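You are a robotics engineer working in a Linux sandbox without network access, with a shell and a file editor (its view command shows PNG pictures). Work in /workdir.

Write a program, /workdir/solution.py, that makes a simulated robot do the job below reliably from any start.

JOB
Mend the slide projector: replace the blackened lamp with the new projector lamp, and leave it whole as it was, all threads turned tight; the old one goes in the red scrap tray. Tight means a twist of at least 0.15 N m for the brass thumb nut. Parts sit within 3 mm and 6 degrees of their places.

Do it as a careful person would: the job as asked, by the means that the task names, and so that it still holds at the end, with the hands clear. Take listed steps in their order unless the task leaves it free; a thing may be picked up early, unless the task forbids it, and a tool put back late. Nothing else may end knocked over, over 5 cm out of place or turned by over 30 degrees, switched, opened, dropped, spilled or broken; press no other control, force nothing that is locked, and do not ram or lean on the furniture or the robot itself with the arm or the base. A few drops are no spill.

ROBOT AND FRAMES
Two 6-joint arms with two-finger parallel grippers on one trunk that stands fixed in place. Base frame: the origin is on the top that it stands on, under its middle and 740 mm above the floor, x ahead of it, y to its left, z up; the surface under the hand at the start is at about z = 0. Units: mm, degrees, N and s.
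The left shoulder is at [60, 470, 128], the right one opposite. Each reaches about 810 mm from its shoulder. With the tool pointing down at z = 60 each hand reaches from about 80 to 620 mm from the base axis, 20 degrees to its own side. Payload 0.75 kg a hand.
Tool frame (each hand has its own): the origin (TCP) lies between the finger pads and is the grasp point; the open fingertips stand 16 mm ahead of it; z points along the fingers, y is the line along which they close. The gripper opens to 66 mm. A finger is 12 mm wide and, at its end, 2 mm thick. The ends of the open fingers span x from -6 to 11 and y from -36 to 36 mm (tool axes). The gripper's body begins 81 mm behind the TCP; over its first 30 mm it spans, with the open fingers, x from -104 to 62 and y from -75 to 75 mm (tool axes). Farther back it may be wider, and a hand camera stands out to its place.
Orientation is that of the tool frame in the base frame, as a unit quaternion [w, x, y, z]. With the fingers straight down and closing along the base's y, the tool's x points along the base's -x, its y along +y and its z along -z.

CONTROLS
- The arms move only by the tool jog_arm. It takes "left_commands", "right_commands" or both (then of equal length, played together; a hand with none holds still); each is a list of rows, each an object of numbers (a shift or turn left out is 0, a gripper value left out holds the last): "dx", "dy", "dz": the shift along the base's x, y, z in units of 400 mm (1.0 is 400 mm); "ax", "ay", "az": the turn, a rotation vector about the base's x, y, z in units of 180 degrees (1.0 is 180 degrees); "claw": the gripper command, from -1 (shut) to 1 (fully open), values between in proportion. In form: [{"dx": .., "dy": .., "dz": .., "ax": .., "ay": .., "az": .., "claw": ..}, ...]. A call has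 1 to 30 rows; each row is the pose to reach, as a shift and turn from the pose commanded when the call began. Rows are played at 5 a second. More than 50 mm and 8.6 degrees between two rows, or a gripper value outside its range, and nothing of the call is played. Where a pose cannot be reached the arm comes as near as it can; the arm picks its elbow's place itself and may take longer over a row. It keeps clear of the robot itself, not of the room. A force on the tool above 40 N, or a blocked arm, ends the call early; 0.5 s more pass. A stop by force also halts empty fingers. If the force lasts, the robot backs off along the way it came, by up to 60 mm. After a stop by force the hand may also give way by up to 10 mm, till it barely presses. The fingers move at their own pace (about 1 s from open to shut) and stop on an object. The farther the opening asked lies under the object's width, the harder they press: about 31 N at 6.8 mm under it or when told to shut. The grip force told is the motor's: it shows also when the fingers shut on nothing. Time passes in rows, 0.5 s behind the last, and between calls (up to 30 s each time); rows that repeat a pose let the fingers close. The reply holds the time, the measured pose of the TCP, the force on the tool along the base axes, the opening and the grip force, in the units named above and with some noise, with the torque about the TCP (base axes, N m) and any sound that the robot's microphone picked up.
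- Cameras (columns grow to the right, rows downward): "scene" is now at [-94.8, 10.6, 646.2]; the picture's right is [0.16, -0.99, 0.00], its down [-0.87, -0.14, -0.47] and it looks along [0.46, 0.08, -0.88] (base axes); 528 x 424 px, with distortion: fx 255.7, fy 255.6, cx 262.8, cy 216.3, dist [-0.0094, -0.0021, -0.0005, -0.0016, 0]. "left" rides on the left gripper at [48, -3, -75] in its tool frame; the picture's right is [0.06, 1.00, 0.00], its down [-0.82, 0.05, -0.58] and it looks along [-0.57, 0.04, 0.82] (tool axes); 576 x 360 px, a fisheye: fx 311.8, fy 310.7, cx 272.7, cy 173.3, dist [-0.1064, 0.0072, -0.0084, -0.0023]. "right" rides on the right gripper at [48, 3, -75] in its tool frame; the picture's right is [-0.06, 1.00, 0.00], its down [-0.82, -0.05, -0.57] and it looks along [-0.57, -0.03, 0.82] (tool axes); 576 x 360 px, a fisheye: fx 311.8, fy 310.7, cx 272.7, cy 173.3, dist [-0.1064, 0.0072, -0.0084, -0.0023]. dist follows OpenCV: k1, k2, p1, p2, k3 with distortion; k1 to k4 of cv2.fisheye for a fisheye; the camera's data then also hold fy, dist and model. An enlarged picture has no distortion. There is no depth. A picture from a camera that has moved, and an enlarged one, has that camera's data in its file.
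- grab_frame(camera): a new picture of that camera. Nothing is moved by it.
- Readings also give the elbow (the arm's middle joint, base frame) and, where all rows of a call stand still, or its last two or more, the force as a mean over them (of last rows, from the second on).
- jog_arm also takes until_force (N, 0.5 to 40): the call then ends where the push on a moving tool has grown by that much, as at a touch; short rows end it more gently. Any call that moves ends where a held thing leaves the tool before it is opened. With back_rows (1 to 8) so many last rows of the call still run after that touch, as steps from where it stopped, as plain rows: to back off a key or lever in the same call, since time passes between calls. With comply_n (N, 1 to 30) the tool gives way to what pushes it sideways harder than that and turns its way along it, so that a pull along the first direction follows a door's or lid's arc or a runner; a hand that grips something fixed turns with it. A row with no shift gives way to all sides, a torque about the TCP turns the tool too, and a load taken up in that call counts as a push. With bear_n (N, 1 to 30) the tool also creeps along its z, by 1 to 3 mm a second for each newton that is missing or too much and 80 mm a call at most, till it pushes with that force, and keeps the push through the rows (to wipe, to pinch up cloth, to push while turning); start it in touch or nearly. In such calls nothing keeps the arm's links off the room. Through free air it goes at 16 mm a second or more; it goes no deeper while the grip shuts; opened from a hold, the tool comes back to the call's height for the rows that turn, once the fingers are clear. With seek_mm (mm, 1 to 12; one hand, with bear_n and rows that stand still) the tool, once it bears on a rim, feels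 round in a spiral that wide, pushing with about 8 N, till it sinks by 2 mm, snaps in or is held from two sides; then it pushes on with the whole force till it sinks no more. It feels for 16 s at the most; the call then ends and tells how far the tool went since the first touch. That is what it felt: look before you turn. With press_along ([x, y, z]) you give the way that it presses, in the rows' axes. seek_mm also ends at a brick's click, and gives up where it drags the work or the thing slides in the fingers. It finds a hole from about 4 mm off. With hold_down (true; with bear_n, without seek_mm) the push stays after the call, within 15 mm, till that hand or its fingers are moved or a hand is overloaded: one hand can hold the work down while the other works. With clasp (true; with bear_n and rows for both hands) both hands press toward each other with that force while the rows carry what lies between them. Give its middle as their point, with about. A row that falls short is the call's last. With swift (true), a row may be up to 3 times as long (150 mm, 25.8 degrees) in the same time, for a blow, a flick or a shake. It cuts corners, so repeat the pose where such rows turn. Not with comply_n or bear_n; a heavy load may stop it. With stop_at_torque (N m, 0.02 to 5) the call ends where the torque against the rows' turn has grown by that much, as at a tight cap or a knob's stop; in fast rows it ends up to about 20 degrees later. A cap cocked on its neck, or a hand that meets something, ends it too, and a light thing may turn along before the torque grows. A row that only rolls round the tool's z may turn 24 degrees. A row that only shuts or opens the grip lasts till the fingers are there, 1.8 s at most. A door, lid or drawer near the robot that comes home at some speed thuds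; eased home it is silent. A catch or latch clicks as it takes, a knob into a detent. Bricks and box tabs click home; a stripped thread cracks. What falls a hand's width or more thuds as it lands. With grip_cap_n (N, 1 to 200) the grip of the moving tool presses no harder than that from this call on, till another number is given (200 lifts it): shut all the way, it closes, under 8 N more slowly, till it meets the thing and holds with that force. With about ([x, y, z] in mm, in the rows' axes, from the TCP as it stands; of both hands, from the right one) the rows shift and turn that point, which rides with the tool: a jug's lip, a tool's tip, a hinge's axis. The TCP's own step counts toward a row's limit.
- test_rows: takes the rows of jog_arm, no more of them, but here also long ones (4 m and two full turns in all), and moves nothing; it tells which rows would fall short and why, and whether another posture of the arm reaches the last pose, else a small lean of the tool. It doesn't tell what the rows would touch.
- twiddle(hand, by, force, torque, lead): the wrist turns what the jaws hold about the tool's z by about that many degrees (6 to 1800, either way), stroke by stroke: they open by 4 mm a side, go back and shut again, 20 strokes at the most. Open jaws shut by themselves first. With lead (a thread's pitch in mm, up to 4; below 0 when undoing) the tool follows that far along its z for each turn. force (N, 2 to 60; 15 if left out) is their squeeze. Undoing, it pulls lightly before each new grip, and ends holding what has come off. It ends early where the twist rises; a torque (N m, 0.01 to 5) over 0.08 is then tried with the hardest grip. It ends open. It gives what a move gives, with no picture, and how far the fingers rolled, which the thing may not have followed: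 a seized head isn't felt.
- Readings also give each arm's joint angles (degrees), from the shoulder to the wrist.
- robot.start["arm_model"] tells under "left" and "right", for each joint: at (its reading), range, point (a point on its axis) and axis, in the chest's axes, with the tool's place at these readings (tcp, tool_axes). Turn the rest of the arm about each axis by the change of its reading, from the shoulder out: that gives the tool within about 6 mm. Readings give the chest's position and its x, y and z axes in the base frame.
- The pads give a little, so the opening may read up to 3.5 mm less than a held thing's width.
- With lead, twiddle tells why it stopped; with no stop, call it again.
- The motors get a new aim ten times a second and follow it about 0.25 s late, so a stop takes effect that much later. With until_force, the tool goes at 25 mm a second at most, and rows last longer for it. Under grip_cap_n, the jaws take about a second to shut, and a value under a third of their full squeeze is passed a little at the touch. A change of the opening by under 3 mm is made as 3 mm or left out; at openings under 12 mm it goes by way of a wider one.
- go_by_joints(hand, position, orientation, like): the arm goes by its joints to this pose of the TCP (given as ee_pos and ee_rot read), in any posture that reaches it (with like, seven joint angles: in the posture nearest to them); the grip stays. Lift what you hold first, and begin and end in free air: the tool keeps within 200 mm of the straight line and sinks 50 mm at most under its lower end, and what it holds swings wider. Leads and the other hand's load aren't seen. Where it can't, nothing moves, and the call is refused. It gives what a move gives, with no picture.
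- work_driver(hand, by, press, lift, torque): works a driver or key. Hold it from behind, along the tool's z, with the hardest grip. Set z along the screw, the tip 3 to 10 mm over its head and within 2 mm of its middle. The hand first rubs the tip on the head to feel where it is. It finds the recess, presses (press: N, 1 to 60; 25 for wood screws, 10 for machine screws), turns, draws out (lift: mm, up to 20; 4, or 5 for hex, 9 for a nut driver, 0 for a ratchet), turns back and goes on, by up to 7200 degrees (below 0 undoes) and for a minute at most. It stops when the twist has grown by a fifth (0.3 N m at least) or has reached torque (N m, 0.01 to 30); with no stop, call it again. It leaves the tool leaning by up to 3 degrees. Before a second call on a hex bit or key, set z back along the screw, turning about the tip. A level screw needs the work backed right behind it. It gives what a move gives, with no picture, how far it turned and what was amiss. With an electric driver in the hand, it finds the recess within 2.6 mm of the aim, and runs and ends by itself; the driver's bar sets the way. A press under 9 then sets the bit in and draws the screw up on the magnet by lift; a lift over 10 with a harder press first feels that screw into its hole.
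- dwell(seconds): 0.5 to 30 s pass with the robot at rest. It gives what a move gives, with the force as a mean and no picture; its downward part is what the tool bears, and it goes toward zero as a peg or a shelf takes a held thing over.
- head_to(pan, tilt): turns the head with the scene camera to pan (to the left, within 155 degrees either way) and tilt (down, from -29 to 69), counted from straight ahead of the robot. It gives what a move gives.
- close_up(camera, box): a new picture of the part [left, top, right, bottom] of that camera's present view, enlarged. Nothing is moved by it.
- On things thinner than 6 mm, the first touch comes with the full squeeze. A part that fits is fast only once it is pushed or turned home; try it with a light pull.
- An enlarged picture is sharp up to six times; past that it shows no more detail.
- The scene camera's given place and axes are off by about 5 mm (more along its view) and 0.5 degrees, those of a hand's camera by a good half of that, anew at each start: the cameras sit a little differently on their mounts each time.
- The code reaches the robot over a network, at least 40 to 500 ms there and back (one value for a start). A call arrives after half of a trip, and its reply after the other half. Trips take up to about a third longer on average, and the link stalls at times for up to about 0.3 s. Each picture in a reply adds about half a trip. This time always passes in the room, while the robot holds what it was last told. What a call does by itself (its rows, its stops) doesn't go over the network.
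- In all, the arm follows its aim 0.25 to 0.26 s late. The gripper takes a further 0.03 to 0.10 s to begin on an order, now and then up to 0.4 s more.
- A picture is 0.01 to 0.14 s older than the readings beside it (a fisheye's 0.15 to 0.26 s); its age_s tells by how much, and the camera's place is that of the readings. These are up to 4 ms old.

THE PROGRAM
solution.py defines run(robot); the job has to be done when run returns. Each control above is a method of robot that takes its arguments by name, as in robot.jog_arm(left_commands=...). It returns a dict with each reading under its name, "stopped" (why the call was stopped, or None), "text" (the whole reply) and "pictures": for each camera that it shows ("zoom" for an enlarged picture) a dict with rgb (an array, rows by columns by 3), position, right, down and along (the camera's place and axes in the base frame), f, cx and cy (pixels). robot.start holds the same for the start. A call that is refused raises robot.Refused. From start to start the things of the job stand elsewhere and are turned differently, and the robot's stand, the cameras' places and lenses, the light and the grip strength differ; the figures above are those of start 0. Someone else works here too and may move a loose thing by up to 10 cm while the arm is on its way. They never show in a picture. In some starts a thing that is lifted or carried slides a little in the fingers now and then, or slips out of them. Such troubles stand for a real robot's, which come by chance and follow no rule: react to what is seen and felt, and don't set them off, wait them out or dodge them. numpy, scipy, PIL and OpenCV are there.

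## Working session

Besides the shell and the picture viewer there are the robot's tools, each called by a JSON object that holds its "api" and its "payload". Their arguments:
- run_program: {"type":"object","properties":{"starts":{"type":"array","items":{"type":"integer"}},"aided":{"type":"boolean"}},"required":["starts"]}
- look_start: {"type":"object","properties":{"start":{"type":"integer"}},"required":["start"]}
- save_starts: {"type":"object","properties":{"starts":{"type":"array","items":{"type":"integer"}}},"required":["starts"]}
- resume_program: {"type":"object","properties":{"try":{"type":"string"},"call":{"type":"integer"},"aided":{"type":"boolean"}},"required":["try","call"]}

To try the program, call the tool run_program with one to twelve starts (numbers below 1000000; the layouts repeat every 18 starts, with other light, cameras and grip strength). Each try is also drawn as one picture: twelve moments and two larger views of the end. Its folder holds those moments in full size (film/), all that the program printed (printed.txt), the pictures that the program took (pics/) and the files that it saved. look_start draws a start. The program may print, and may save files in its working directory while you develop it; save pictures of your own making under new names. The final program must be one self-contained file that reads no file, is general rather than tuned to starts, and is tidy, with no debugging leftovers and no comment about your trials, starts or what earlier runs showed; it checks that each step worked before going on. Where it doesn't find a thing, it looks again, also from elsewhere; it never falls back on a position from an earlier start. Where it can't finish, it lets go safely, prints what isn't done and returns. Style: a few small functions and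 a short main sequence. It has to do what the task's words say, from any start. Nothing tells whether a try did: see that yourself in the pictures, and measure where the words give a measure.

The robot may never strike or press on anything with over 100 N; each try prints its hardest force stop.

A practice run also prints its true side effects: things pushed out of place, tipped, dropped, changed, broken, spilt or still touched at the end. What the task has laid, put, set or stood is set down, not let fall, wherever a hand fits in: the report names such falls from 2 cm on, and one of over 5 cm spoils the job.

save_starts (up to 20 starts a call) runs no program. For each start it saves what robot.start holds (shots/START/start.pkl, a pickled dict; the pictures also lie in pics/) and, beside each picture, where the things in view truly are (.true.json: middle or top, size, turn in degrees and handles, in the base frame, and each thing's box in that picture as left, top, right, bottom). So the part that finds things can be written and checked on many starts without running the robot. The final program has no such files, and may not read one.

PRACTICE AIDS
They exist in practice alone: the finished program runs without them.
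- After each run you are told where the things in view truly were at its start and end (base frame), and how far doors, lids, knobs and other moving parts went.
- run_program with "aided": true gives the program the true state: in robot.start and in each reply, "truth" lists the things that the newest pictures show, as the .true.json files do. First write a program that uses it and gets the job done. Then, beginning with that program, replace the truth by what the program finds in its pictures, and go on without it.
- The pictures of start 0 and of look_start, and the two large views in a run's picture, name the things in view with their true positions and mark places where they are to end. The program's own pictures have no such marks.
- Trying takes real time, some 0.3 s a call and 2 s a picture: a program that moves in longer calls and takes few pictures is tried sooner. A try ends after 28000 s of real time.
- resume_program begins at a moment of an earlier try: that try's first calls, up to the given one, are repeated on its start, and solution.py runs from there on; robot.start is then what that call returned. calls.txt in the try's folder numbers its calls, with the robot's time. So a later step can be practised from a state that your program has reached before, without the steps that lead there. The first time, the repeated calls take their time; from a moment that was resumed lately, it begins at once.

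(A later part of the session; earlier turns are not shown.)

```bash
cd /workdir; cat src/c_kin.py src/d_shapes.py
```

```text
# ---------------------------------------------------------------- the arms' geometry

class Chain:
    """An arm's six joints: waist, shoulder, elbow, and a wrist whose three axes meet in a point."""

    def __init__(self, start, side):
        m = start['arm_model'][side]
        self.real = [0, 1, 3, 4, 5, 6]
        at, self.range, point = (np.array(m[k])[self.real] for k in ('at', 'range', 'point'))
        self.sense = np.where([1, 0, 0, 1, 0, 1], -np.sign(m['axis'][0][2]), 1)     # the right arm counts mirrored
        upper = point[2] - point[1]
        self.shoulder = point[1] + (0, 0, round(start['chest position'][2]))
        self.upper, self.fore, self.hand = norm(upper), norm(point[4] - point[2]), norm(m['tcp'] - point[4])
        self.lean = np.degrees(np.arctan2(norm(upper[:2]), upper[2])) * np.sign(upper[0]) - at[1]

    def links(self, q):
        """The tool's pose and the frames of upper arm and forearm; q may hold many sets of angles."""
        waist = spin(2, -q[..., 0])
        upper, fore = waist @ spin(1, q[..., 1] + self.lean), waist @ spin(1, q[..., 1] + q[..., 2])
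        upper[..., :3, 3] = self.shoulder
        fore[..., :3, 3] = self.shoulder + self.upper * upper[..., :3, 2]
        wrist = spin(2, -q[..., 3]) @ spin(1, q[..., 4]) @ spin(2, -q[..., 5])
        return fore @ pose(self.fore * UP) @ wrist @ pose(self.hand * UP), upper, fore

    def tool(self, q):
        return self.links(q)[0]

    def rises(self, q):
        """How far the tool rises for a degree of each joint: the lever of its weight."""
        z = self.tool(q[..., None, :] + 0.1 * np.eye(7)[:, 1:])[..., 2, 3]
        return (z[..., 1:] - z[..., :1]) / 0.1

    def postures(self, goal):
        """The joint angles, elbow up, that put the tool at goal: none, one or two sets."""
        out = goal[:3, 3] - self.hand * goal[:3, 2] - self.shoulder
        far = norm(out)
        if not 150 < far < self.upper + self.fore:
            return []
        waist, slope = np.degrees([np.arctan2(out[1], out[0]), np.arccos(out[2] / far)])
        up, down = (np.degrees(np.arccos((a * a + far * far - b * b) / (2 * a * far)))
                    for a, b in ((self.upper, self.fore), (self.fore, self.upper)))
        M = (spin(2, waist) @ spin(1, slope + down)).T @ goal
        a, b, c = np.degrees([np.arctan2(M[1, 2], M[0, 2]), np.arccos(np.clip(M[2, 2], -1, 1)), np.arctan2(M[2, 1], -M[2, 0])])
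        sets = [np.r_[-waist, slope - up - self.lean, up + down + self.lean, wrap(np.array(w))]
                for w in ((-a, b, -c), (180 - a, -b, 180 - c))]
        return [q for q in sets if np.all((q >= self.range[:, 0]) & (q <= self.range[:, 1]))]

    def solve(self, goal, near):
        return min(self.postures(goal), key=lambda q: norm(q - near), default=None)

    def near(self, goal, q):
        """The joint angles for a pose close to that of q."""
        at = self.tool(q)
        J = np.array([gap(at, T) for T in self.tool(q + 0.1 * np.eye(6))]).T / 0.1
        for _ in range(2):
            q = q + np.linalg.solve(J.T @ J + 0.003 * np.eye(6), J.T @ gap(self.tool(q), goal))
        return q


# ---------------------------------------------------------------- the things
# The projector's frame has its origin on the table under the lamp, with x toward the lens.
# Every other thing has its origin in the middle of its underside.

Hold = namedtuple('Hold', 'T width')        # the tool's pose in a thing's frame, and what the jaws then span
DOWN = np.diag([-1., 1, -1, 1])             # a tool that points down
TIPS = np.array([2.5, 0, 15.8])             # the middle between the fingertips


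class Shape:
    """Pieces to be seen, and boxes (low corner, high corner) to keep clear of."""

    def __init__(self, pieces, boxes=None):
        self.pieces = pieces
        self.boxes = np.array(boxes or bounds(pieces), float)
        self.skin = np.vstack([skin(*b) for b in self.boxes])
        low, high = self.skin.min(0), self.skin.max(0)
        self.centre, self.size = (low + high) / 2, high - low

    def distance(self, pts):
        far = np.linalg.norm(np.maximum(np.abs(pts - self.centre) - self.size / 2, 0), axis=1)
        near = pts[far < 40, None]
        out = np.maximum(self.boxes[:, 0] - near, near - self.boxes[:, 1])
        far[far < 40] = (np.linalg.norm(np.maximum(out, 0), axis=2) + np.minimum(out.max(2), 0)).min(1)
        return far


class Thing(Shape):
    """T is its pose on what it is `on`: an arm, the projector, or None for the table.

    period: the turn after which it looks the same (0 if round); rests: how it can lie about;
    seat: its place on the projector; mouths: heights over the seat at which it meets something that it must fit."""

    def __init__(self, name, pieces, tint, period, rests=(np.eye(4),), boxes=None,
                 seat=None, mouths=(), holds=(), side_holds=(), squeeze=20, weight=0., push=6):
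        super().__init__(pieces, boxes)
        self.name, self.tint, self.period, self.rests = name, tint, period, rests
        self.seat, self.mouths, self.holds, self.side_holds = seat, mouths, holds, side_holds
        self.squeeze, self.weight, self.push = squeeze, weight, push
        self.corners = np.vstack([s.pts for s in pieces])
        self.on, self.T = None, None

    def now(self):
        return self.T if self.on is None else self.on.now() @ self.T

    def put_at(self, T, on):
        self.on, self.T = on, T if on is None else inv(on.now()) @ T

    def middle(self):
        return apply(self.now(), self.centre)

    def upright(self):
        return self.now()[2, 2] > 0.8


def bounds(pieces):
    return [(s.pts.min(0), s.pts.max(0)) for s in pieces if isinstance(s, Solid)]


def skin(low, high, step=16):
    """Points on a box."""
    grid = np.stack(np.meshgrid(*[np.linspace(a, b, int((b - a) / step) + 2) for a, b in zip(low, high)]), -1).reshape(-1, 3)
    return grid[(np.isclose(grid, low) | np.isclose(grid, high)).any(1)]


def blocks(*spans):
    return Shape([box(*s) for s in spans])


def from_above(depth, width, yaws, tilts=(0,), tips=TIPS):
    """Holds with the fingertips down to this height of the thing."""
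    return [Hold(flat(0, 0, depth + abs(tilt) / 12, yaw) @ DOWN @ spin(1, tilt) @ pose(-tips), width)
            for tilt in tilts for yaw in yaws]


def from_side(places, past=(8, 4)):
    """Holds across a round thing at (height, width), with the fingertips so far past its axis."""
    return [Hold(flat(0, 0, height) @ spin(1, 90 + tilt) @ spin(2, flip) @ pose(p * UP - TIPS), width)
            for p in past for height, width in places for tilt, flip in ((0, 180), (0, 0), (-20, 180), (-20, 0), (20, 180))]


def lying(radius):
    return pose(radius * UP) @ spin(1, 90)


def rounded(x, y, r, z):
    corners = np.repeat([(1, 1, 0), (-1, 1, 0), (-1, -1, 0), (1, -1, 0)], 4, 0)
    return corners * (x - r, y - r, 0) + ring(r, z, n=16)


def make_projector():
    body = [box((-58.8, 190.8), (-58.8, 58.8), (0, 34), 4, tint='dark'), box((59, 72), (-45, 45), (30, 125), 2.5),
            box((72, 116), (-36, 36), (26, 120), 7.7, tint='teal'), box((62.2, 68), (-74.8, 74.8), (64, 111.7)),
            lathe([(27, 110), (27, 146.2)], (0, 84), 'x', tint='teal'), lathe([(24, 140), (24, 168)], (0, 84), 'x'),
            lathe([(25, 167), (25, 186)], (0, 84), 'x', tint='dark')]
    posts = [lathe(profile, (0, y), n=16) for y in (-38, 38)
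             for profile in ([(5.5, 34), (5.5, 139)], [(2.9, 139), (2.9, 173.5), (2.3, 174.4)])]
    socket = [lathe([(19, 34), (19, 46)]), Mark(ring(6.3, 44), UP)]
    return Thing('projector', body + posts + socket, 'teal', 360)


def make_nut(y):
    pieces = [lathe([(11.7, 19.5), (11.7, 31)], tint='brass'), lathe([(6.5, 0), (6.5, 19.6)], tint='brass')]
    return Thing('thumb nut', pieces, 'brass', 0, (np.eye(4), lying(6.5) @ spin(1, -15)), seat=flat(0, y, 162), mouths=(12.4,),
                 holds=from_above(13, 23.4, (0, 90, 180, 270), tips=TIPS * UP), side_holds=from_side([(25, 23.4)], (6,)))


def make_hood():
    pieces = [box((-47, 47), (-53, 53), (0, 128), tint='teal'), box((-28, 28), (-12, 12), (127, 145.3), 3, tint='dark')]
    tilts = (0, -12, 12, -22, 22, -32, 32)
    return Thing('hood', pieces, 'teal', 180, seat=flat(0, 0, 34), mouths=(107, 15), squeeze=200, weight=1.,
                 holds=from_above(131.5, 24, (0, 180), tilts) + from_above(131.5, 56, (90, 270), tilts[1:]))


def make_baffle():
    slots = [Mark([(-30, y - 0.9, 1.5), (30, y - 0.9, 1.5), (30, y + 0.9, 1.5), (-30, y + 0.9, 1.5)], UP)
             for y in (-26, -20, -14, 14, 20, 26)]
    pieces = [box((-41, 41), (-47, 47), (0, 1.5), tint='copper'), box((-18, 18), (-6, 6), (0, 17), 2)] + slots
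    return Thing('heat baffle', pieces, 'copper', 180, seat=flat(0, 0, 139), mouths=(35.4,), squeeze=200,
                 holds=from_above(5, 12, (0, 180), (0, -12, 12)))


def make_chimney():
    pieces = [lathe([(22, 0), (22, 100)]), Mark(ring(5.5, 100), UP), lathe([(22, 99), (22, 100)], tint='steel', shows=False)]
    return Thing('chimney', pieces, 'steel', 0, (np.eye(4), lying(22)), seat=flat(0, 0, 34), mouths=(84, 12),
                 holds=from_above(80, 44, (70, 110, 250, 290), (0, -12, 12)), side_holds=from_side([(45, 44), (15, 44)]))


def make_lamp(name, dome):
    pieces = [lathe([(3.9, 0), (5.9, 2.8), (5.9, 11.5)], n=16), lathe([(14.4, 11.5), (14.4, 27.7)], tint='brass'),
              lathe([(14.4, 27.7), (16, 32), (16, 73)], hides=dome == 'dark'),
              lathe([(16, 73), (15.2, 80), (10.8, 85), (1, 87.5)], tint=dome)]
    return Thing(name, pieces, 'brass' if dome == 'dark' else dome, 0, (lying(18),), seat=flat(0, 0, 35), mouths=(11,), push=20,
                 holds=from_above(65, 32, (70, 110, 250, 290)),
                 side_holds=from_side([(38, 32), (20, 28.8), (45, 32), (56, 32), (67, 32)]))


def make_tray():
    pieces = [Solid(np.vstack([rounded(64, 49, 9, 0), rounded(65, 50, 9, 29.5)]), 'red', sharp=100, hides=False),
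              Mark(rounded(62, 47, 6, 30), UP)]
    walls = [((-65, -50, 0), (-62, 50, 30)), ((62, -50, 0), (65, 50, 30)), ((-65, -50, 0), (65, -47, 30)), ((-65, 47, 0), (65, 50, 30))]
    return Thing('scrap tray', pieces, 'red', 180, boxes=walls + [((-65, -50, 0), (65, 50, 3))])


def make_board():
    pieces = [box((-55, 55), (-45, 45), (0, 7.6), tint='wood'), box((-15, 15), (-7, 23), (7.6, 20.8), tint='wood'),
              Mark(ring(6.7, 20.8, (0, 8)), UP)]
    return Thing('lamp board', pieces, 'wood', 360)


# ---------------------------------------------------------------- the robot's own shape

def make_finger(side):
    """A finger in the tool's frame, with the jaws shut; it is seen a little too thick, so that it hides its own edges."""
    z = np.r_[np.linspace(15.8, -50, 9), -78]
    x0, x1, y0, y1 = (np.interp(-z, (-15.8, 50), ends) for ends in ((-0.9, -24.7), (8.7, 24.1), (0, 6.5), (1.8, 23.1)))
    corners = np.array([[(x, side * y, h) for x in (a, b) for y in (c, d)] for a, b, c, d, h in zip(x0, x1, y0, y1, z)])
    finger = Shape([Solid(np.vstack([corners[[0, -2, -1]].reshape(-1, 3) + d for d in product((-1, 1), (-0.8, 0.8), (0.6,))]))],
                   [(corners[i:i + 2].min((0, 1)), corners[i:i + 2].max((0, 1))) for i in range(9)])
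    finger.skin = np.vstack([corners, (corners[:, :2] + corners[:, 2:]).repeat(2, 1) / 2]).reshape(-1, 3)
    finger.exact = [Solid(corners[[0, -2]].reshape(-1, 3), sharp=100)]
    return finger


FINGERS = {side: make_finger(side) for side in (-1, 1)}
HAND = blocks(((-22, 24), (-75, 75), (-112, -78)), ((-28, 28), (-32, 32), (-230, -105)),
              ((-106, -20), (-24, 24), (-142, -92)), ((20, 62), (-10, 10), (-100, -70)))
FOREARM, UPPER_ARM = blocks(((-35, 35), (-35, 35), (-30, 320))), blocks(((-40, 40), (-35, 35), (130, 330)))
POLE = Shape([Solid([(x - z * 0.3, y, z) for x in (-26, 26) for y in (-26, 26) for z in (0, 520)]), box((-48, 48), (-48, 48), (0, 20))],
             [((-48, -48, 0), (48, 48, 20))] + [((-50 - z * 0.3, -26, z), (26 - z * 0.3, 26, z + 80)) for z in range(0, 640, 80)])
FOOT = blocks(((-105, 105), (-45, 45), (-128, -103)), ((-75, 75), (-100, 100), (-128, -103)),
              ((-60, 60), (-60, 60), (-128, 60)), ((-210, -50), (-50, 50), (-128, -45)))
```

```bash
cd /workdir; cat src/e_arm.py src/f_bench.py
```

```text
# ---------------------------------------------------------------- what is believed, the head and the arms

class Trouble(Exception):
    """A step did not work."""


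class Belief:
    """A Gaussian over named groups of numbers, improved by measurements."""

    def __init__(self, **spreads):
        ends = np.cumsum([len(s) for s in spreads.values()])
        self.part = {k: np.arange(e - len(s), e) for (k, s), e in zip(spreads.items(), ends)}
        self.x, self.cov = np.zeros(ends[-1]), np.diag(np.concatenate(list(spreads.values())) ** 2.)

    def __getitem__(self, name):
        return self.x[self.part[name]]

    def slopes(self, names, f, x):
        at = lambda y: f(*[y[self.part[n]] for n in names])
        value = at(x)
        J = np.zeros((len(value), len(x)))
        for i in np.concatenate([self.part[n] for n in names]):
            J[:, i] = (at(x + 0.01 * (np.arange(len(x)) == i)) - value) / 0.01
        return value, J

    def learn(self, sightings):
        """Each sighting is (names, f, covariance), where f(the named groups) should be zero."""
        x = self.x
        noise = block_diag(*[s[2] for s in sightings])
        for _ in range(3):
            parts = [self.slopes(names, f, x) for names, f, _ in sightings]
            miss, J = np.concatenate([p[0] for p in parts]), np.vstack([p[1] for p in parts])
            gain = np.linalg.solve(J @ self.cov @ J.T + noise, J @ self.cov).T
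            x = self.x - gain @ (miss + J @ (self.x - x))
        self.x, self.cov = x, self.cov - gain @ J @ self.cov
        self.cov = (self.cov + self.cov.T) / 2

    def loosen(self, name, spread):
        self.cov[self.part[name], self.part[name]] += np.asarray(spread, float) ** 2


def enlarged(robot, camera, lens, T, point, radius):
    """A close picture of a ball round the point, from a camera at T."""
    q = apply(inv(T), point)
    uv = np.clip(lens.pixels(q), 30, (lens.w - 30, lens.h - 30))
    half = max(np.arctan2(radius, norm(q)) * lens.f[0], 30)
    frame = np.clip(np.r_[uv - half, uv + half], 0, (lens.w, lens.h) * 2)
    return View(robot.close_up(camera=camera, box=frame.tolist())['pictures']['zoom'])


class Head:
    """The scene camera. A view's pose(x) is the camera's true pose if its group of the belief is x."""
    side, spread = 'head', np.array([4, 4, 6, 0.4, 0.4, 0.4])

    def __init__(self, robot, belief):
        self.robot, self.belief, self.lens = robot, belief, View(robot.start['pictures']['scene'])

    def placed(self, view):
        within = inv(self.lens.T) @ view.T
        view.pose = lambda x: self.lens.T @ nudge(x) @ within
        view.T = view.pose(self.belief['head'])
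        return view

    def wide(self):
        return self.placed(View(self.robot.grab_frame(camera='scene')['pictures']['scene']))

    def picture(self, point, radius):
        return self.placed(enlarged(self.robot, 'scene', self.lens, self.lens.T @ nudge(self.belief['head']), point, radius))


class Arm:
    """One arm. Poses given to it and told by it are true ones: readings corrected by the belief."""
    # Joint zeros, joint scales, sag, sag under a load, the arm's foot, the camera's mount.
    spread = np.r_[1.5, 1.5, 1.5, 3, 3, 3, [0.4] * 6, [0.5] * 6, [0.3] * 6, [2] * 3, [0.3] * 3, [3] * 3, [0.25] * 3]

    def __init__(self, robot, side, belief):
        self.robot, self.side, self.belief = robot, side, belief
        self.chain = Chain(robot.start, side)
        self.play = np.array([0.3, 0.5, 0.55, 0.2, 0.2, 0.35])      # how far friction keeps each joint behind
        self.sag, self.slid = np.zeros(6), np.zeros(6)
        self.held, self.span = None, 0.
        self.take_in(robot.start)
        self.lens = View(robot.start['pictures'][side])
        self.mount, self.aim = inv(self.read) @ self.lens.T, self.read

    # -- where it is

    def take_in(self, reply):
        s = self.side
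        w, x, y, z = reply[s + '_ee_rot']
        self.width, self.force = reply[s + '_gripper_width'], np.array(reply[s + '_force'])
        self.q = np.array(reply[s + '_joint angles'])[self.chain.real] * self.chain.sense
        self.set_reading(pose(reply[s + '_ee_pos'], Rotation.from_quat([x, y, z, w]).as_matrix()))

    def set_reading(self, T):
        self.read, self.q = T, self.chain.near(T, self.q)

    def load(self):
        return self.held.weight if self.held else 0.

    def links(self, q, x=None, load=None):
        """The true poses of tool, upper arm and forearm at the read joint angles q."""
        x = self.belief[self.side] if x is None else x
        bend = (x[12:18] + x[18:24] * (self.load() if load is None else load)) * self.chain.rises(q) / np.radians(300)
        q = q + x[:6] + x[6:12] * np.sin(np.radians(q - (60, 0, 90, 0, 90, 0))) + bend
        return nudge(x[24:30]) @ np.array(self.chain.links(q))

    def now(self):
        return self.links(self.q)[0]

    def camera(self, x=None):
        """The camera's true pose in the tool's frame."""
        return self.mount @ nudge((self.belief[self.side] if x is None else x)[30:])

    def shapes(self, q=None, width=None):
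        """Its fingers, hand and links with their poses."""
        tool, upper, fore = self.links(self.q if q is None else q)
        half = (self.width if width is None else width) / 2
        return [(FINGERS[s], tool @ pose((0, s * half, 0))) for s in FINGERS] + [(HAND, tool), (FOREARM, fore), (UPPER_ARM, upper)]

    def joints_for(self, goal, q):
        """The joint angles, near q, to be read when the tool truly is at goal; None if out of reach."""
        for _ in range(3):
            q = self.chain.solve(moved(self.chain.tool(q), gap(self.links(q)[0], goal)), q)
            if q is None:
                return None
        return q

    def posture(self, goal, near=None):
        """Joint angles for goal that leave some room to the joints' ends and to the wrist's dead point, or None."""
        q = min(self.chain.postures(goal), key=lambda q: abs(q[3]), default=None) if near is None else near
        q = None if q is None else self.joints_for(goal, q)
        roomy = q is not None and np.all(np.abs(q - self.chain.range.T).min(0) > (8, 2, 6, 8, 1.5, 8)) and abs(q[4]) > 14
        return q if roomy and (near is None or np.abs(q - near).max() < 70) else None

    def postures(self, goals):
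        """The same for poses that the tool passes one after the other; None unless it reaches all."""
        qs = []
        for goal in goals:
            qs.append(self.posture(goal, qs[-1] if qs else None))
            if qs[-1] is None:
                return None
        return np.array(qs)

    # -- moving

    def call(self, name, **arguments):
        """Returns why the call stopped early, or None."""
        reply = getattr(self.robot, name)(**arguments)
        self.take_in(reply)
        if reply['stopped']:
            self.aim = self.chain.tool(self.q + self.sag)
        return reply['stopped']

    def check_hold(self):
        if self.held and self.width < self.span - 5:
            thing = self.release(None)
            raise Trouble('the %s slipped out' % thing.name)

    def aimed(self):
        """The joint angles of the commanded pose."""
        return self.chain.near(self.aim, self.q)

    def rows(self, steps, width=None, **options):
        """Play shifts and turns of the commanded pose; the jaws get their order with the first."""
        rows = [dict(zip(('dx', 'dy', 'dz', 'ax', 'ay', 'az'), np.r_[s[:3] / 400, s[3:] / 180].tolist())) for s in steps]
        if width is not None:
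            rows[0]['claw'] = float(np.clip(width / 33 - 1, -1, 1))
        self.aim = moved(self.aim, steps[-1])
        stopped = self.call('jog_arm', **{self.side + '_commands': rows}, **options)
        self.check_hold()
        if stopped:
            raise Trouble('the %s arm was stopped: %s' % (self.side, stopped))

    def jaws(self, width, **options):
        self.rows([np.zeros(6)], width, **options)

    def go(self, goal, pace=25.):
        """Straight to goal, `pace` mm a row, allowing for the joints' friction."""
        start, end = self.q, self.joints_for(goal, self.q)
        if end is None or np.abs(end - start).max() > 100:
            raise Trouble('the %s arm does not reach' % self.side)
        moves, sign = np.abs(end - start) > 0.06, np.sign(end - start)
        lead = np.where(moves, self.sag + sign * self.play, np.clip(self.aimed() - start, self.sag - self.play, self.sag + self.play))
        way = gap(self.aim, self.chain.tool(end + lead))
        n = int(np.clip(np.ceil(max(norm(way[:3]) / pace, norm(way[3:]) / 6)), 1, 30))
        ahead = gap(self.aim, self.chain.tool(start + lead)) * (n > 1) * (norm(self.aimed() - start - lead) < 3)
        self.rows([ahead + (way - ahead) * (i + 1) / n for i in range(n)])
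        self.slid = np.where(np.abs(self.q - start) > 0.25, sign, 0)

    def adapt(self):
        """After a move through free air: learn how far the joints that slid trail their aim."""
        miss = np.where(self.slid != 0, self.aimed() - self.q - self.sag - self.slid * self.play, 0)
        self.sag += 0.3 * np.clip(miss, -1, 1)
        self.play = np.clip(self.play + 0.15 * miss * self.slid, 0.08, 1.0)

    def settle(self, goal, within=0.6, point=TIPS, tries=5):
        """Go on correcting till that point of the tool is within so many mm of its place."""
        for _ in range(tries):
            if norm((apply(self.now(), point) - apply(goal, point)) @ goal[:3, :3] * (1, 1, 0.4)) < within:
                break
            self.go(goal)
            self.adapt()

    def feel(self, goal, way, give, beyond=0., step=2.5):
        """Step along `way` to goal and beyond, till something keeps the tool `give` mm behind. Returns how far goal still is."""
        short = lambda: (goal - self.now())[:3, 3] @ way
        aim = short()
        while short() - aim < give and aim > -beyond:
            aim = max(aim - step, -beyond)
            self.go(pose(-aim * way) @ goal, step)
        return short()

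    def swing(self, end):
        """To these joint angles, all joints moving evenly."""
        self.slid = np.where(np.abs(end - self.q) > 1, np.sign(end - self.q), 0)
        end = np.clip(end + self.sag + self.slid * self.play, *(self.chain.range + (0.3, -0.3)).T)
        aim = self.chain.tool(end)
        x, y, z, w = Rotation.from_matrix(aim[:3, :3]).as_quat()
        stopped = self.call('go_by_joints', hand=self.side, position=aim[:3, 3].tolist(), orientation=[w, x, y, z],
                            like=np.insert(end * self.chain.sense, 2, 0).tolist())
        self.aim = self.aim if stopped else aim
        self.check_hold()
        if stopped:
            raise Trouble('the %s arm was stopped: %s' % (self.side, stopped))
        self.adapt()

    def roll(self, by, ahead, width, **options):
        """Set the jaws, then turn the wrist about the tool's z and go so far along it."""
        n, z = int(np.ceil(abs(by) / 23)), self.aim[:3, 2]
        self.rows([np.r_[z * ahead, z * by] * i / n for i in range(n + 1)], width, **options)

    # -- holding

    def grasp(self, thing, width):
        self.jaws(0, grip_cap_n=thing.squeeze)
        self.jaws(0)
        if not width - 5 < self.width < width + 3:
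            self.jaws(width + 14)
            raise Trouble('the fingers missed the %s' % thing.name)
        self.held, self.span = thing, self.width
        thing.put_at(thing.now(), self)

    def release(self, onto):
        thing, self.held = self.held, None
        thing.put_at(thing.now(), onto)
        return thing

    # -- its camera

    def placed(self, view):
        """A view's pose(x) is the camera's true pose if the arm's group of the belief is x."""
        self.set_reading(view.T @ inv(self.mount))
        q, load = self.q, self.load()
        view.pose = lambda x: self.links(q, x, load)[0] @ self.camera(x)
        view.T = view.pose(self.belief[self.side])
        return view

    def wide(self):
        return self.placed(View(self.robot.grab_frame(camera=self.side)['pictures'][self.side]))

    def picture(self, point, radius):
        return self.placed(enlarged(self.robot, self.side, self.lens, self.now() @ self.camera(), point, radius))


# ---------------------------------------------------------------- the bench: seeing

CELL, CORNER = 10., np.array([-400., -800.])        # the map of the table
TALL = 280.                                         # height taken for anything large that is not known
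SURE = 0.45                                         # share of its outline by which a thing counts as seen


class Bench:
    """The table with its things, the robot's eyes and arms, and what is known of them."""

    def __init__(self, robot):
        self.belief = Belief(left=Arm.spread, right=Arm.spread, head=Head.spread, projector=np.array([30, 30, 10]))
        self.robot, self.head = robot, Head(robot, self.belief)
        self.arms = [Arm(robot, side, self.belief) for side in ('left', 'right')]
        self.projector, self.tray, self.board = make_projector(), make_tray(), make_board()
        self.nuts, self.hood, self.baffle, self.chimney = [make_nut(-38), make_nut(38)], make_hood(), make_baffle(), make_chimney()
        self.old, self.new = make_lamp('old lamp', 'dark'), make_lamp('new lamp', 'blue')
        parts = [*self.nuts, self.hood, self.baffle, self.chimney, self.old]
        for part in parts:
            part.on, part.T = self.projector, part.seat
        self.things = [self.projector, *parts, self.new, self.tray, self.board]
        self.stand = [(POLE, np.eye(4))] + [(FOOT, pose(arm.chain.shoulder)) for arm in self.arms]
        self.bare = self.to_wall = None
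        self.reserved = []

    def known(self):
        return [t for t in self.things if (t.on if isinstance(t.on, Thing) else t).T is not None]

    def other(self, arm):
        return self.arms[arm is self.arms[0]]

    def robot_in(self, view, eye):
        """The robot's own pieces, as that eye sees them."""
        shapes = self.stand + [s for arm in self.arms for s in arm.shapes()[:2 if arm is eye else 5]]
        return [(shape.pieces, inv(view.T) @ T) for shape, T in shapes]

    def scene(self, view, eye, without=()):
        return [(t.pieces, inv(view.T) @ t.now()) for t in self.known() if t not in without] + self.robot_in(view, eye)

    def fit(self, view, eye, loose, camera=np.full(6, 1e-3), slides=None):
        """Fit things, each loose = {thing: (frame, spread)} about its frame, and the camera; the first thing leads.

        Returns the fit, the first thing's share, and the things' poses. slides: reach, in mm, of a search beforehand."""
        things = list(loose)
        before = [inv(frame) @ t.now() for t, (frame, _) in loose.items()]
        rest = self.scene(view, eye, things)
        poses = lambda x: [frame @ nudge(v) @ T for (frame, _), v, T in zip(loose.values(), x[6:].reshape(-1, 6), before)]

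        def scenes(x):
            fixed, free = inv(view.T), inv(view.T @ nudge(x[:6]))
            return [[(t.pieces, (fixed if t.on is eye else free) @ T) for t, T in zip(things, poses(x))] + rest]

        spread = np.concatenate([camera] + [s for _, s in loose.values()])
        used, middle = range(len(things)), apply(inv(view.T), things[0].middle())
        px, whole = view.f[0] / norm(middle), camera[3] > 0.1

        def slid(x, most):
            for turn in shifts(view, scenes(x)[0], used, int(np.clip(slides * px, 8, 130)), most):
                way = loose[things[0]][0][:3, :3].T @ view.T[:3, :3] @ (rot(turn).T @ middle - middle)
                yield x + np.r_[(np.r_[0, 0, 0, turn, 0, 0, 0] if whole else np.r_[np.zeros(6), way]), np.zeros(len(x) - 9)]

        def starts():
            yield np.zeros(len(spread))
            if slides:
                yield from slid(np.zeros(len(spread)), 2)
                for x in np.random.default_rng(0).normal(size=(10, len(spread))):
                    yield from slid(x * spread * (np.arange(len(x)) < 12), 1)

        best, steps = (-1, None), (max(2.2 * px, 8), max(1.4 * px, 6), 5, 3, 2, 1.5, 1.5)
        for i, x in enumerate(starts()):
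            fit = Fit([view], scenes, spread, used, x, steps)
            best = max(best, (fit.share(None if whole or len(things) > 1 else 0, max(1.2, 0.35 * px)), fit), key=lambda b: b[0])
            if best[0] > 0.85 - 0.03 * i:
                break
        return best[1], best[0], poses(best[1].x)

    def play_of(self, thing, eye, doubt):
        """The frame about which a thing may be off, and by how much."""
        if thing.on is eye:
            return eye.now() @ pose(TIPS), np.array([2.5, 0.5, 2.5, 1, 5, 1.5])
        tilt = 1.5 if thing.on is None and thing.upright() else 4
        return pose(thing.middle()), np.array([doubt, doubt, min(doubt, 4), tilt, tilt, 1 + doubt / 2])

    def look(self, eye, thing, doubt=3., view=None):
        """Measure a thing that is within about `doubt` mm of where it is thought to be. Returns how well it was seen."""
        view = view or eye.picture(thing.middle(), norm(thing.size) / 2 + 4 + 1.5 * doubt)
        loose = {t: self.play_of(thing, eye, doubt) for t in [thing] + [t for t in self.things if t.on is thing]}
        _, share, poses = self.fit(view, eye, loose, slides=2.5 * doubt * (doubt > 2))
        if share > SURE:
            thing.put_at(poses[0], thing.on)
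        return share

    def sight(self, eye, part=None, doubt=1.5, radius=75):
        """Measure the eye against the projector, and with it the thing in its hand and the given part."""
        projector = self.projector
        view = eye.picture(apply(projector.now(), (20, 0, 115)) if part is None else part.middle(), radius + 2 * doubt)
        loose = {projector: (projector.now(), np.full(6, 1e-3))}
        for t in self.known():
            if t is part or t.on is eye:
                loose[t] = self.play_of(t, eye, 3.)
            elif t.on is projector and (t in self.nuts or t is self.hood or self.hood.on is not projector):
                loose[t] = t.now(), np.array([0.4, 0.4, 0.3, 0.15, 0.15, 0.4])
        fit, share, poses = self.fit(view, eye, loose, np.repeat([1.6, 0.45], 3) * doubt, 4 * doubt * (doubt > 2))
        if share < SURE + 0.1:
            if doubt < 8:
                return self.sight(eye, part, 9., radius + 20)
            raise Trouble('the projector is not where it was')
        place, seen = projector.now(), inv(view.T @ nudge(fit.x[:6])) @ projector.now()
        for k, (t, T) in enumerate(zip(loose, poses)):
            if (t is part or t.on is eye) and fit.share(k, 2) > SURE:
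                t.put_at(T, t.on)
            elif t is part:
                raise Trouble('the %s is not where it was' % t.name)

        def miss(x, p):
            d = seen @ inv(place @ flat(p[0], p[1], 0, p[2])) @ view.pose(x)
            return np.r_[d[:3, 3], rotvec(d)]

        self.belief.loosen('projector', np.array([0.15, 0.15, 0.05]) * (100 if doubt > 8 else 1))
        self.belief.loosen(eye.side, 0.03 * (np.arange(len(eye.spread)) < 6))
        self.learn([((eye.side, 'projector'), miss, fit.cov[:6, :6] + np.diag([0.15] * 3 + [0.04] * 3) ** 2)])

    def learn(self, sightings):
        self.belief.learn(sightings)
        x, y, yaw = self.belief['projector']
        self.projector.T = self.projector.T @ flat(x, y, 0, yaw)
        self.belief.x[self.belief.part['projector']] = 0

    def sight_fingers(self, arm):
        """Measure the camera against its own fingers."""
        view, mount = arm.picture(apply(arm.now(), (0, 0, 0)), 38), arm.belief[arm.side][30:]
        scenes = lambda x: [[(FINGERS[s].exact, inv(arm.camera() @ nudge(x[:6])) @ pose((0, s * (arm.width + x[6]) / 2, 0)))
                             for s in FINGERS]]
        tips = apply(inv(arm.camera()), TIPS)
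        starts = [np.r_[tips - rot(turn).T @ tips, np.zeros(4)] for turn in shifts(view, scenes(np.zeros(7))[0], (0, 1), 70, 3)]
        fit = max((Fit([view], scenes, [4] * 3 + [0.3] * 3 + [0.5], (0, 1), x, (14, 10, 7, 5, 3, 2, 2)) for x in starts),
                  key=lambda f: f.share(px=2))
        if fit.share(px=2) > 0.8:
            self.learn([((arm.side,), lambda x: x[30:] - mount - fit.x[:6], fit.cov[:6, :6] + np.diag([0.3] * 3 + [0.1] * 3) ** 2)])

    def spot(self, eye, thing, near=None, view=None):
        """Find a thing on the table by its colours, and make sure of it by its edges."""
        view, was = view or eye.wide(), (thing.on, thing.T)
        parts = [t for t in self.things if t.on is thing]
        likely = lambda p: (self.to_wall is None or self.on_map(self.to_wall, p) > 15) and (
            norm(p) < 750 if near is None else norm((p - near)[:2]) < 170)
        found, close, at = [], None, None
        for T in guesses(view, thing, [(thing.pieces, np.eye(4))] + [(t.pieces, t.T) for t in parts],
                         self.scene(view, eye, [thing] + parts), likely):
            thing.on, thing.T = None, T
            if close is None or norm(thing.middle() - at) > 25:
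                if found and max(f[0] for f in found) > 0.7:
                    break
                at = thing.middle()
                close = eye.picture(at, norm(thing.size) / 2 + 25)
            found.append((self.look(eye, thing, 8., close) - 0.02 * len(found), thing.T))
        share, T = max(found, key=lambda f: f[0], default=(0, None))
        if share < SURE + 0.1:
            thing.on, thing.T = was
            return False
        if thing.period == 180 and was[1] is not None and was[0] is None and T[:3, 0] @ was[1][:3, 0] < 0:
            T = T @ spin(2, 180)
        thing.T = flat(*T[:2, 3], 0, bearing(T[:, 0])) if thing is self.projector else T
        return True

    # -- room

    def map_table(self, view):
        """For each cell of the table's level: how far to the edge of the bare table, and to something large and unknown."""
        cells = np.moveaxis(np.mgrid[:120, :160], 0, -1) * CELL + CORNER
        q = apply(inv(view.T), np.dstack([cells, np.zeros(cells.shape[:2])]))
        uv = view.pixels(q)
        u, v = np.clip(uv, 0, (view.w - 1, view.h - 1)).round().astype(int).transpose(2, 0, 1)
        covered = cv2.dilate(paint(view, self.scene(view, self.head)), np.ones((9, 9)))
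        seen = view.inside(uv) & (q[..., 2] > 0.5 * np.linalg.norm(q, axis=2)) & (covered[v, u] == 0)
        bare = seen & (cv2.medianBlur(tinted(view, table_hue(view), 'table'), 5)[v, u] > 0.15)
        bare = ndimage.binary_opening(bare | ~seen, iterations=3) & bare
        other = ~bare[tuple(ndimage.distance_transform_edt(~seen, return_distances=False, return_indices=True))]
        label, _ = ndimage.label(ndimage.binary_opening(other, iterations=2, border_value=1))
        large = (label > 0) & (np.bincount(label.ravel())[label] > 500)
        self.bare, self.to_wall = (CELL * ndimage.distance_transform_edt(m) for m in (bare, ~large))

    @staticmethod
    def on_map(values, pts):
        return ndimage.map_coordinates(values, ((np.atleast_2d(pts)[:, :2] - CORNER) / CELL).T, order=1, mode='nearest')

    def clearance(self, pts, shapes, walls=True):
        far = np.full(len(pts), 99.)
        if self.to_wall is not None:
            to_wall = np.hypot(np.maximum(self.on_map(self.to_wall, pts) - CELL, 0), np.maximum(pts[:, 2] - TALL, 0))
            far = np.where(walls, to_wall, far)
        for shape, T in shapes:
            far = np.minimum(far, shape.distance(apply(inv(T), pts)))
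        return far

    def obstacles(self, arm, skip=()):
        return [(t, t.now()) for t in self.known() if t.on is not arm and t not in skip] + self.stand

    def room(self, arm, qs, width=None, skip=(), other=None):
        """The least room, beyond a margin, that the arm has at these joint angles.

        Things in skip don't count; other: the other arm's shapes, if it is to be elsewhere by then."""
        own, margins = arm.shapes(np.atleast_2d(qs), width), [1.5, 1.5, 7, 12, 13]
        if arm.held and arm.held not in skip:
            own, margins = own + [(arm.held, own[2][1] @ arm.held.T)], margins + [4]
        pts = [apply(T, shape.skin).reshape(-1, 3) for shape, T in own]
        margin, pts = np.repeat(margins, [len(p) for p in pts]), np.vstack(pts)
        shapes = self.obstacles(arm, skip) + (self.other(arm).shapes() if other is None else other)
        return float(np.min(np.minimum(self.clearance(pts, shapes, margin < 13), pts[:, 2]) - margin))
```

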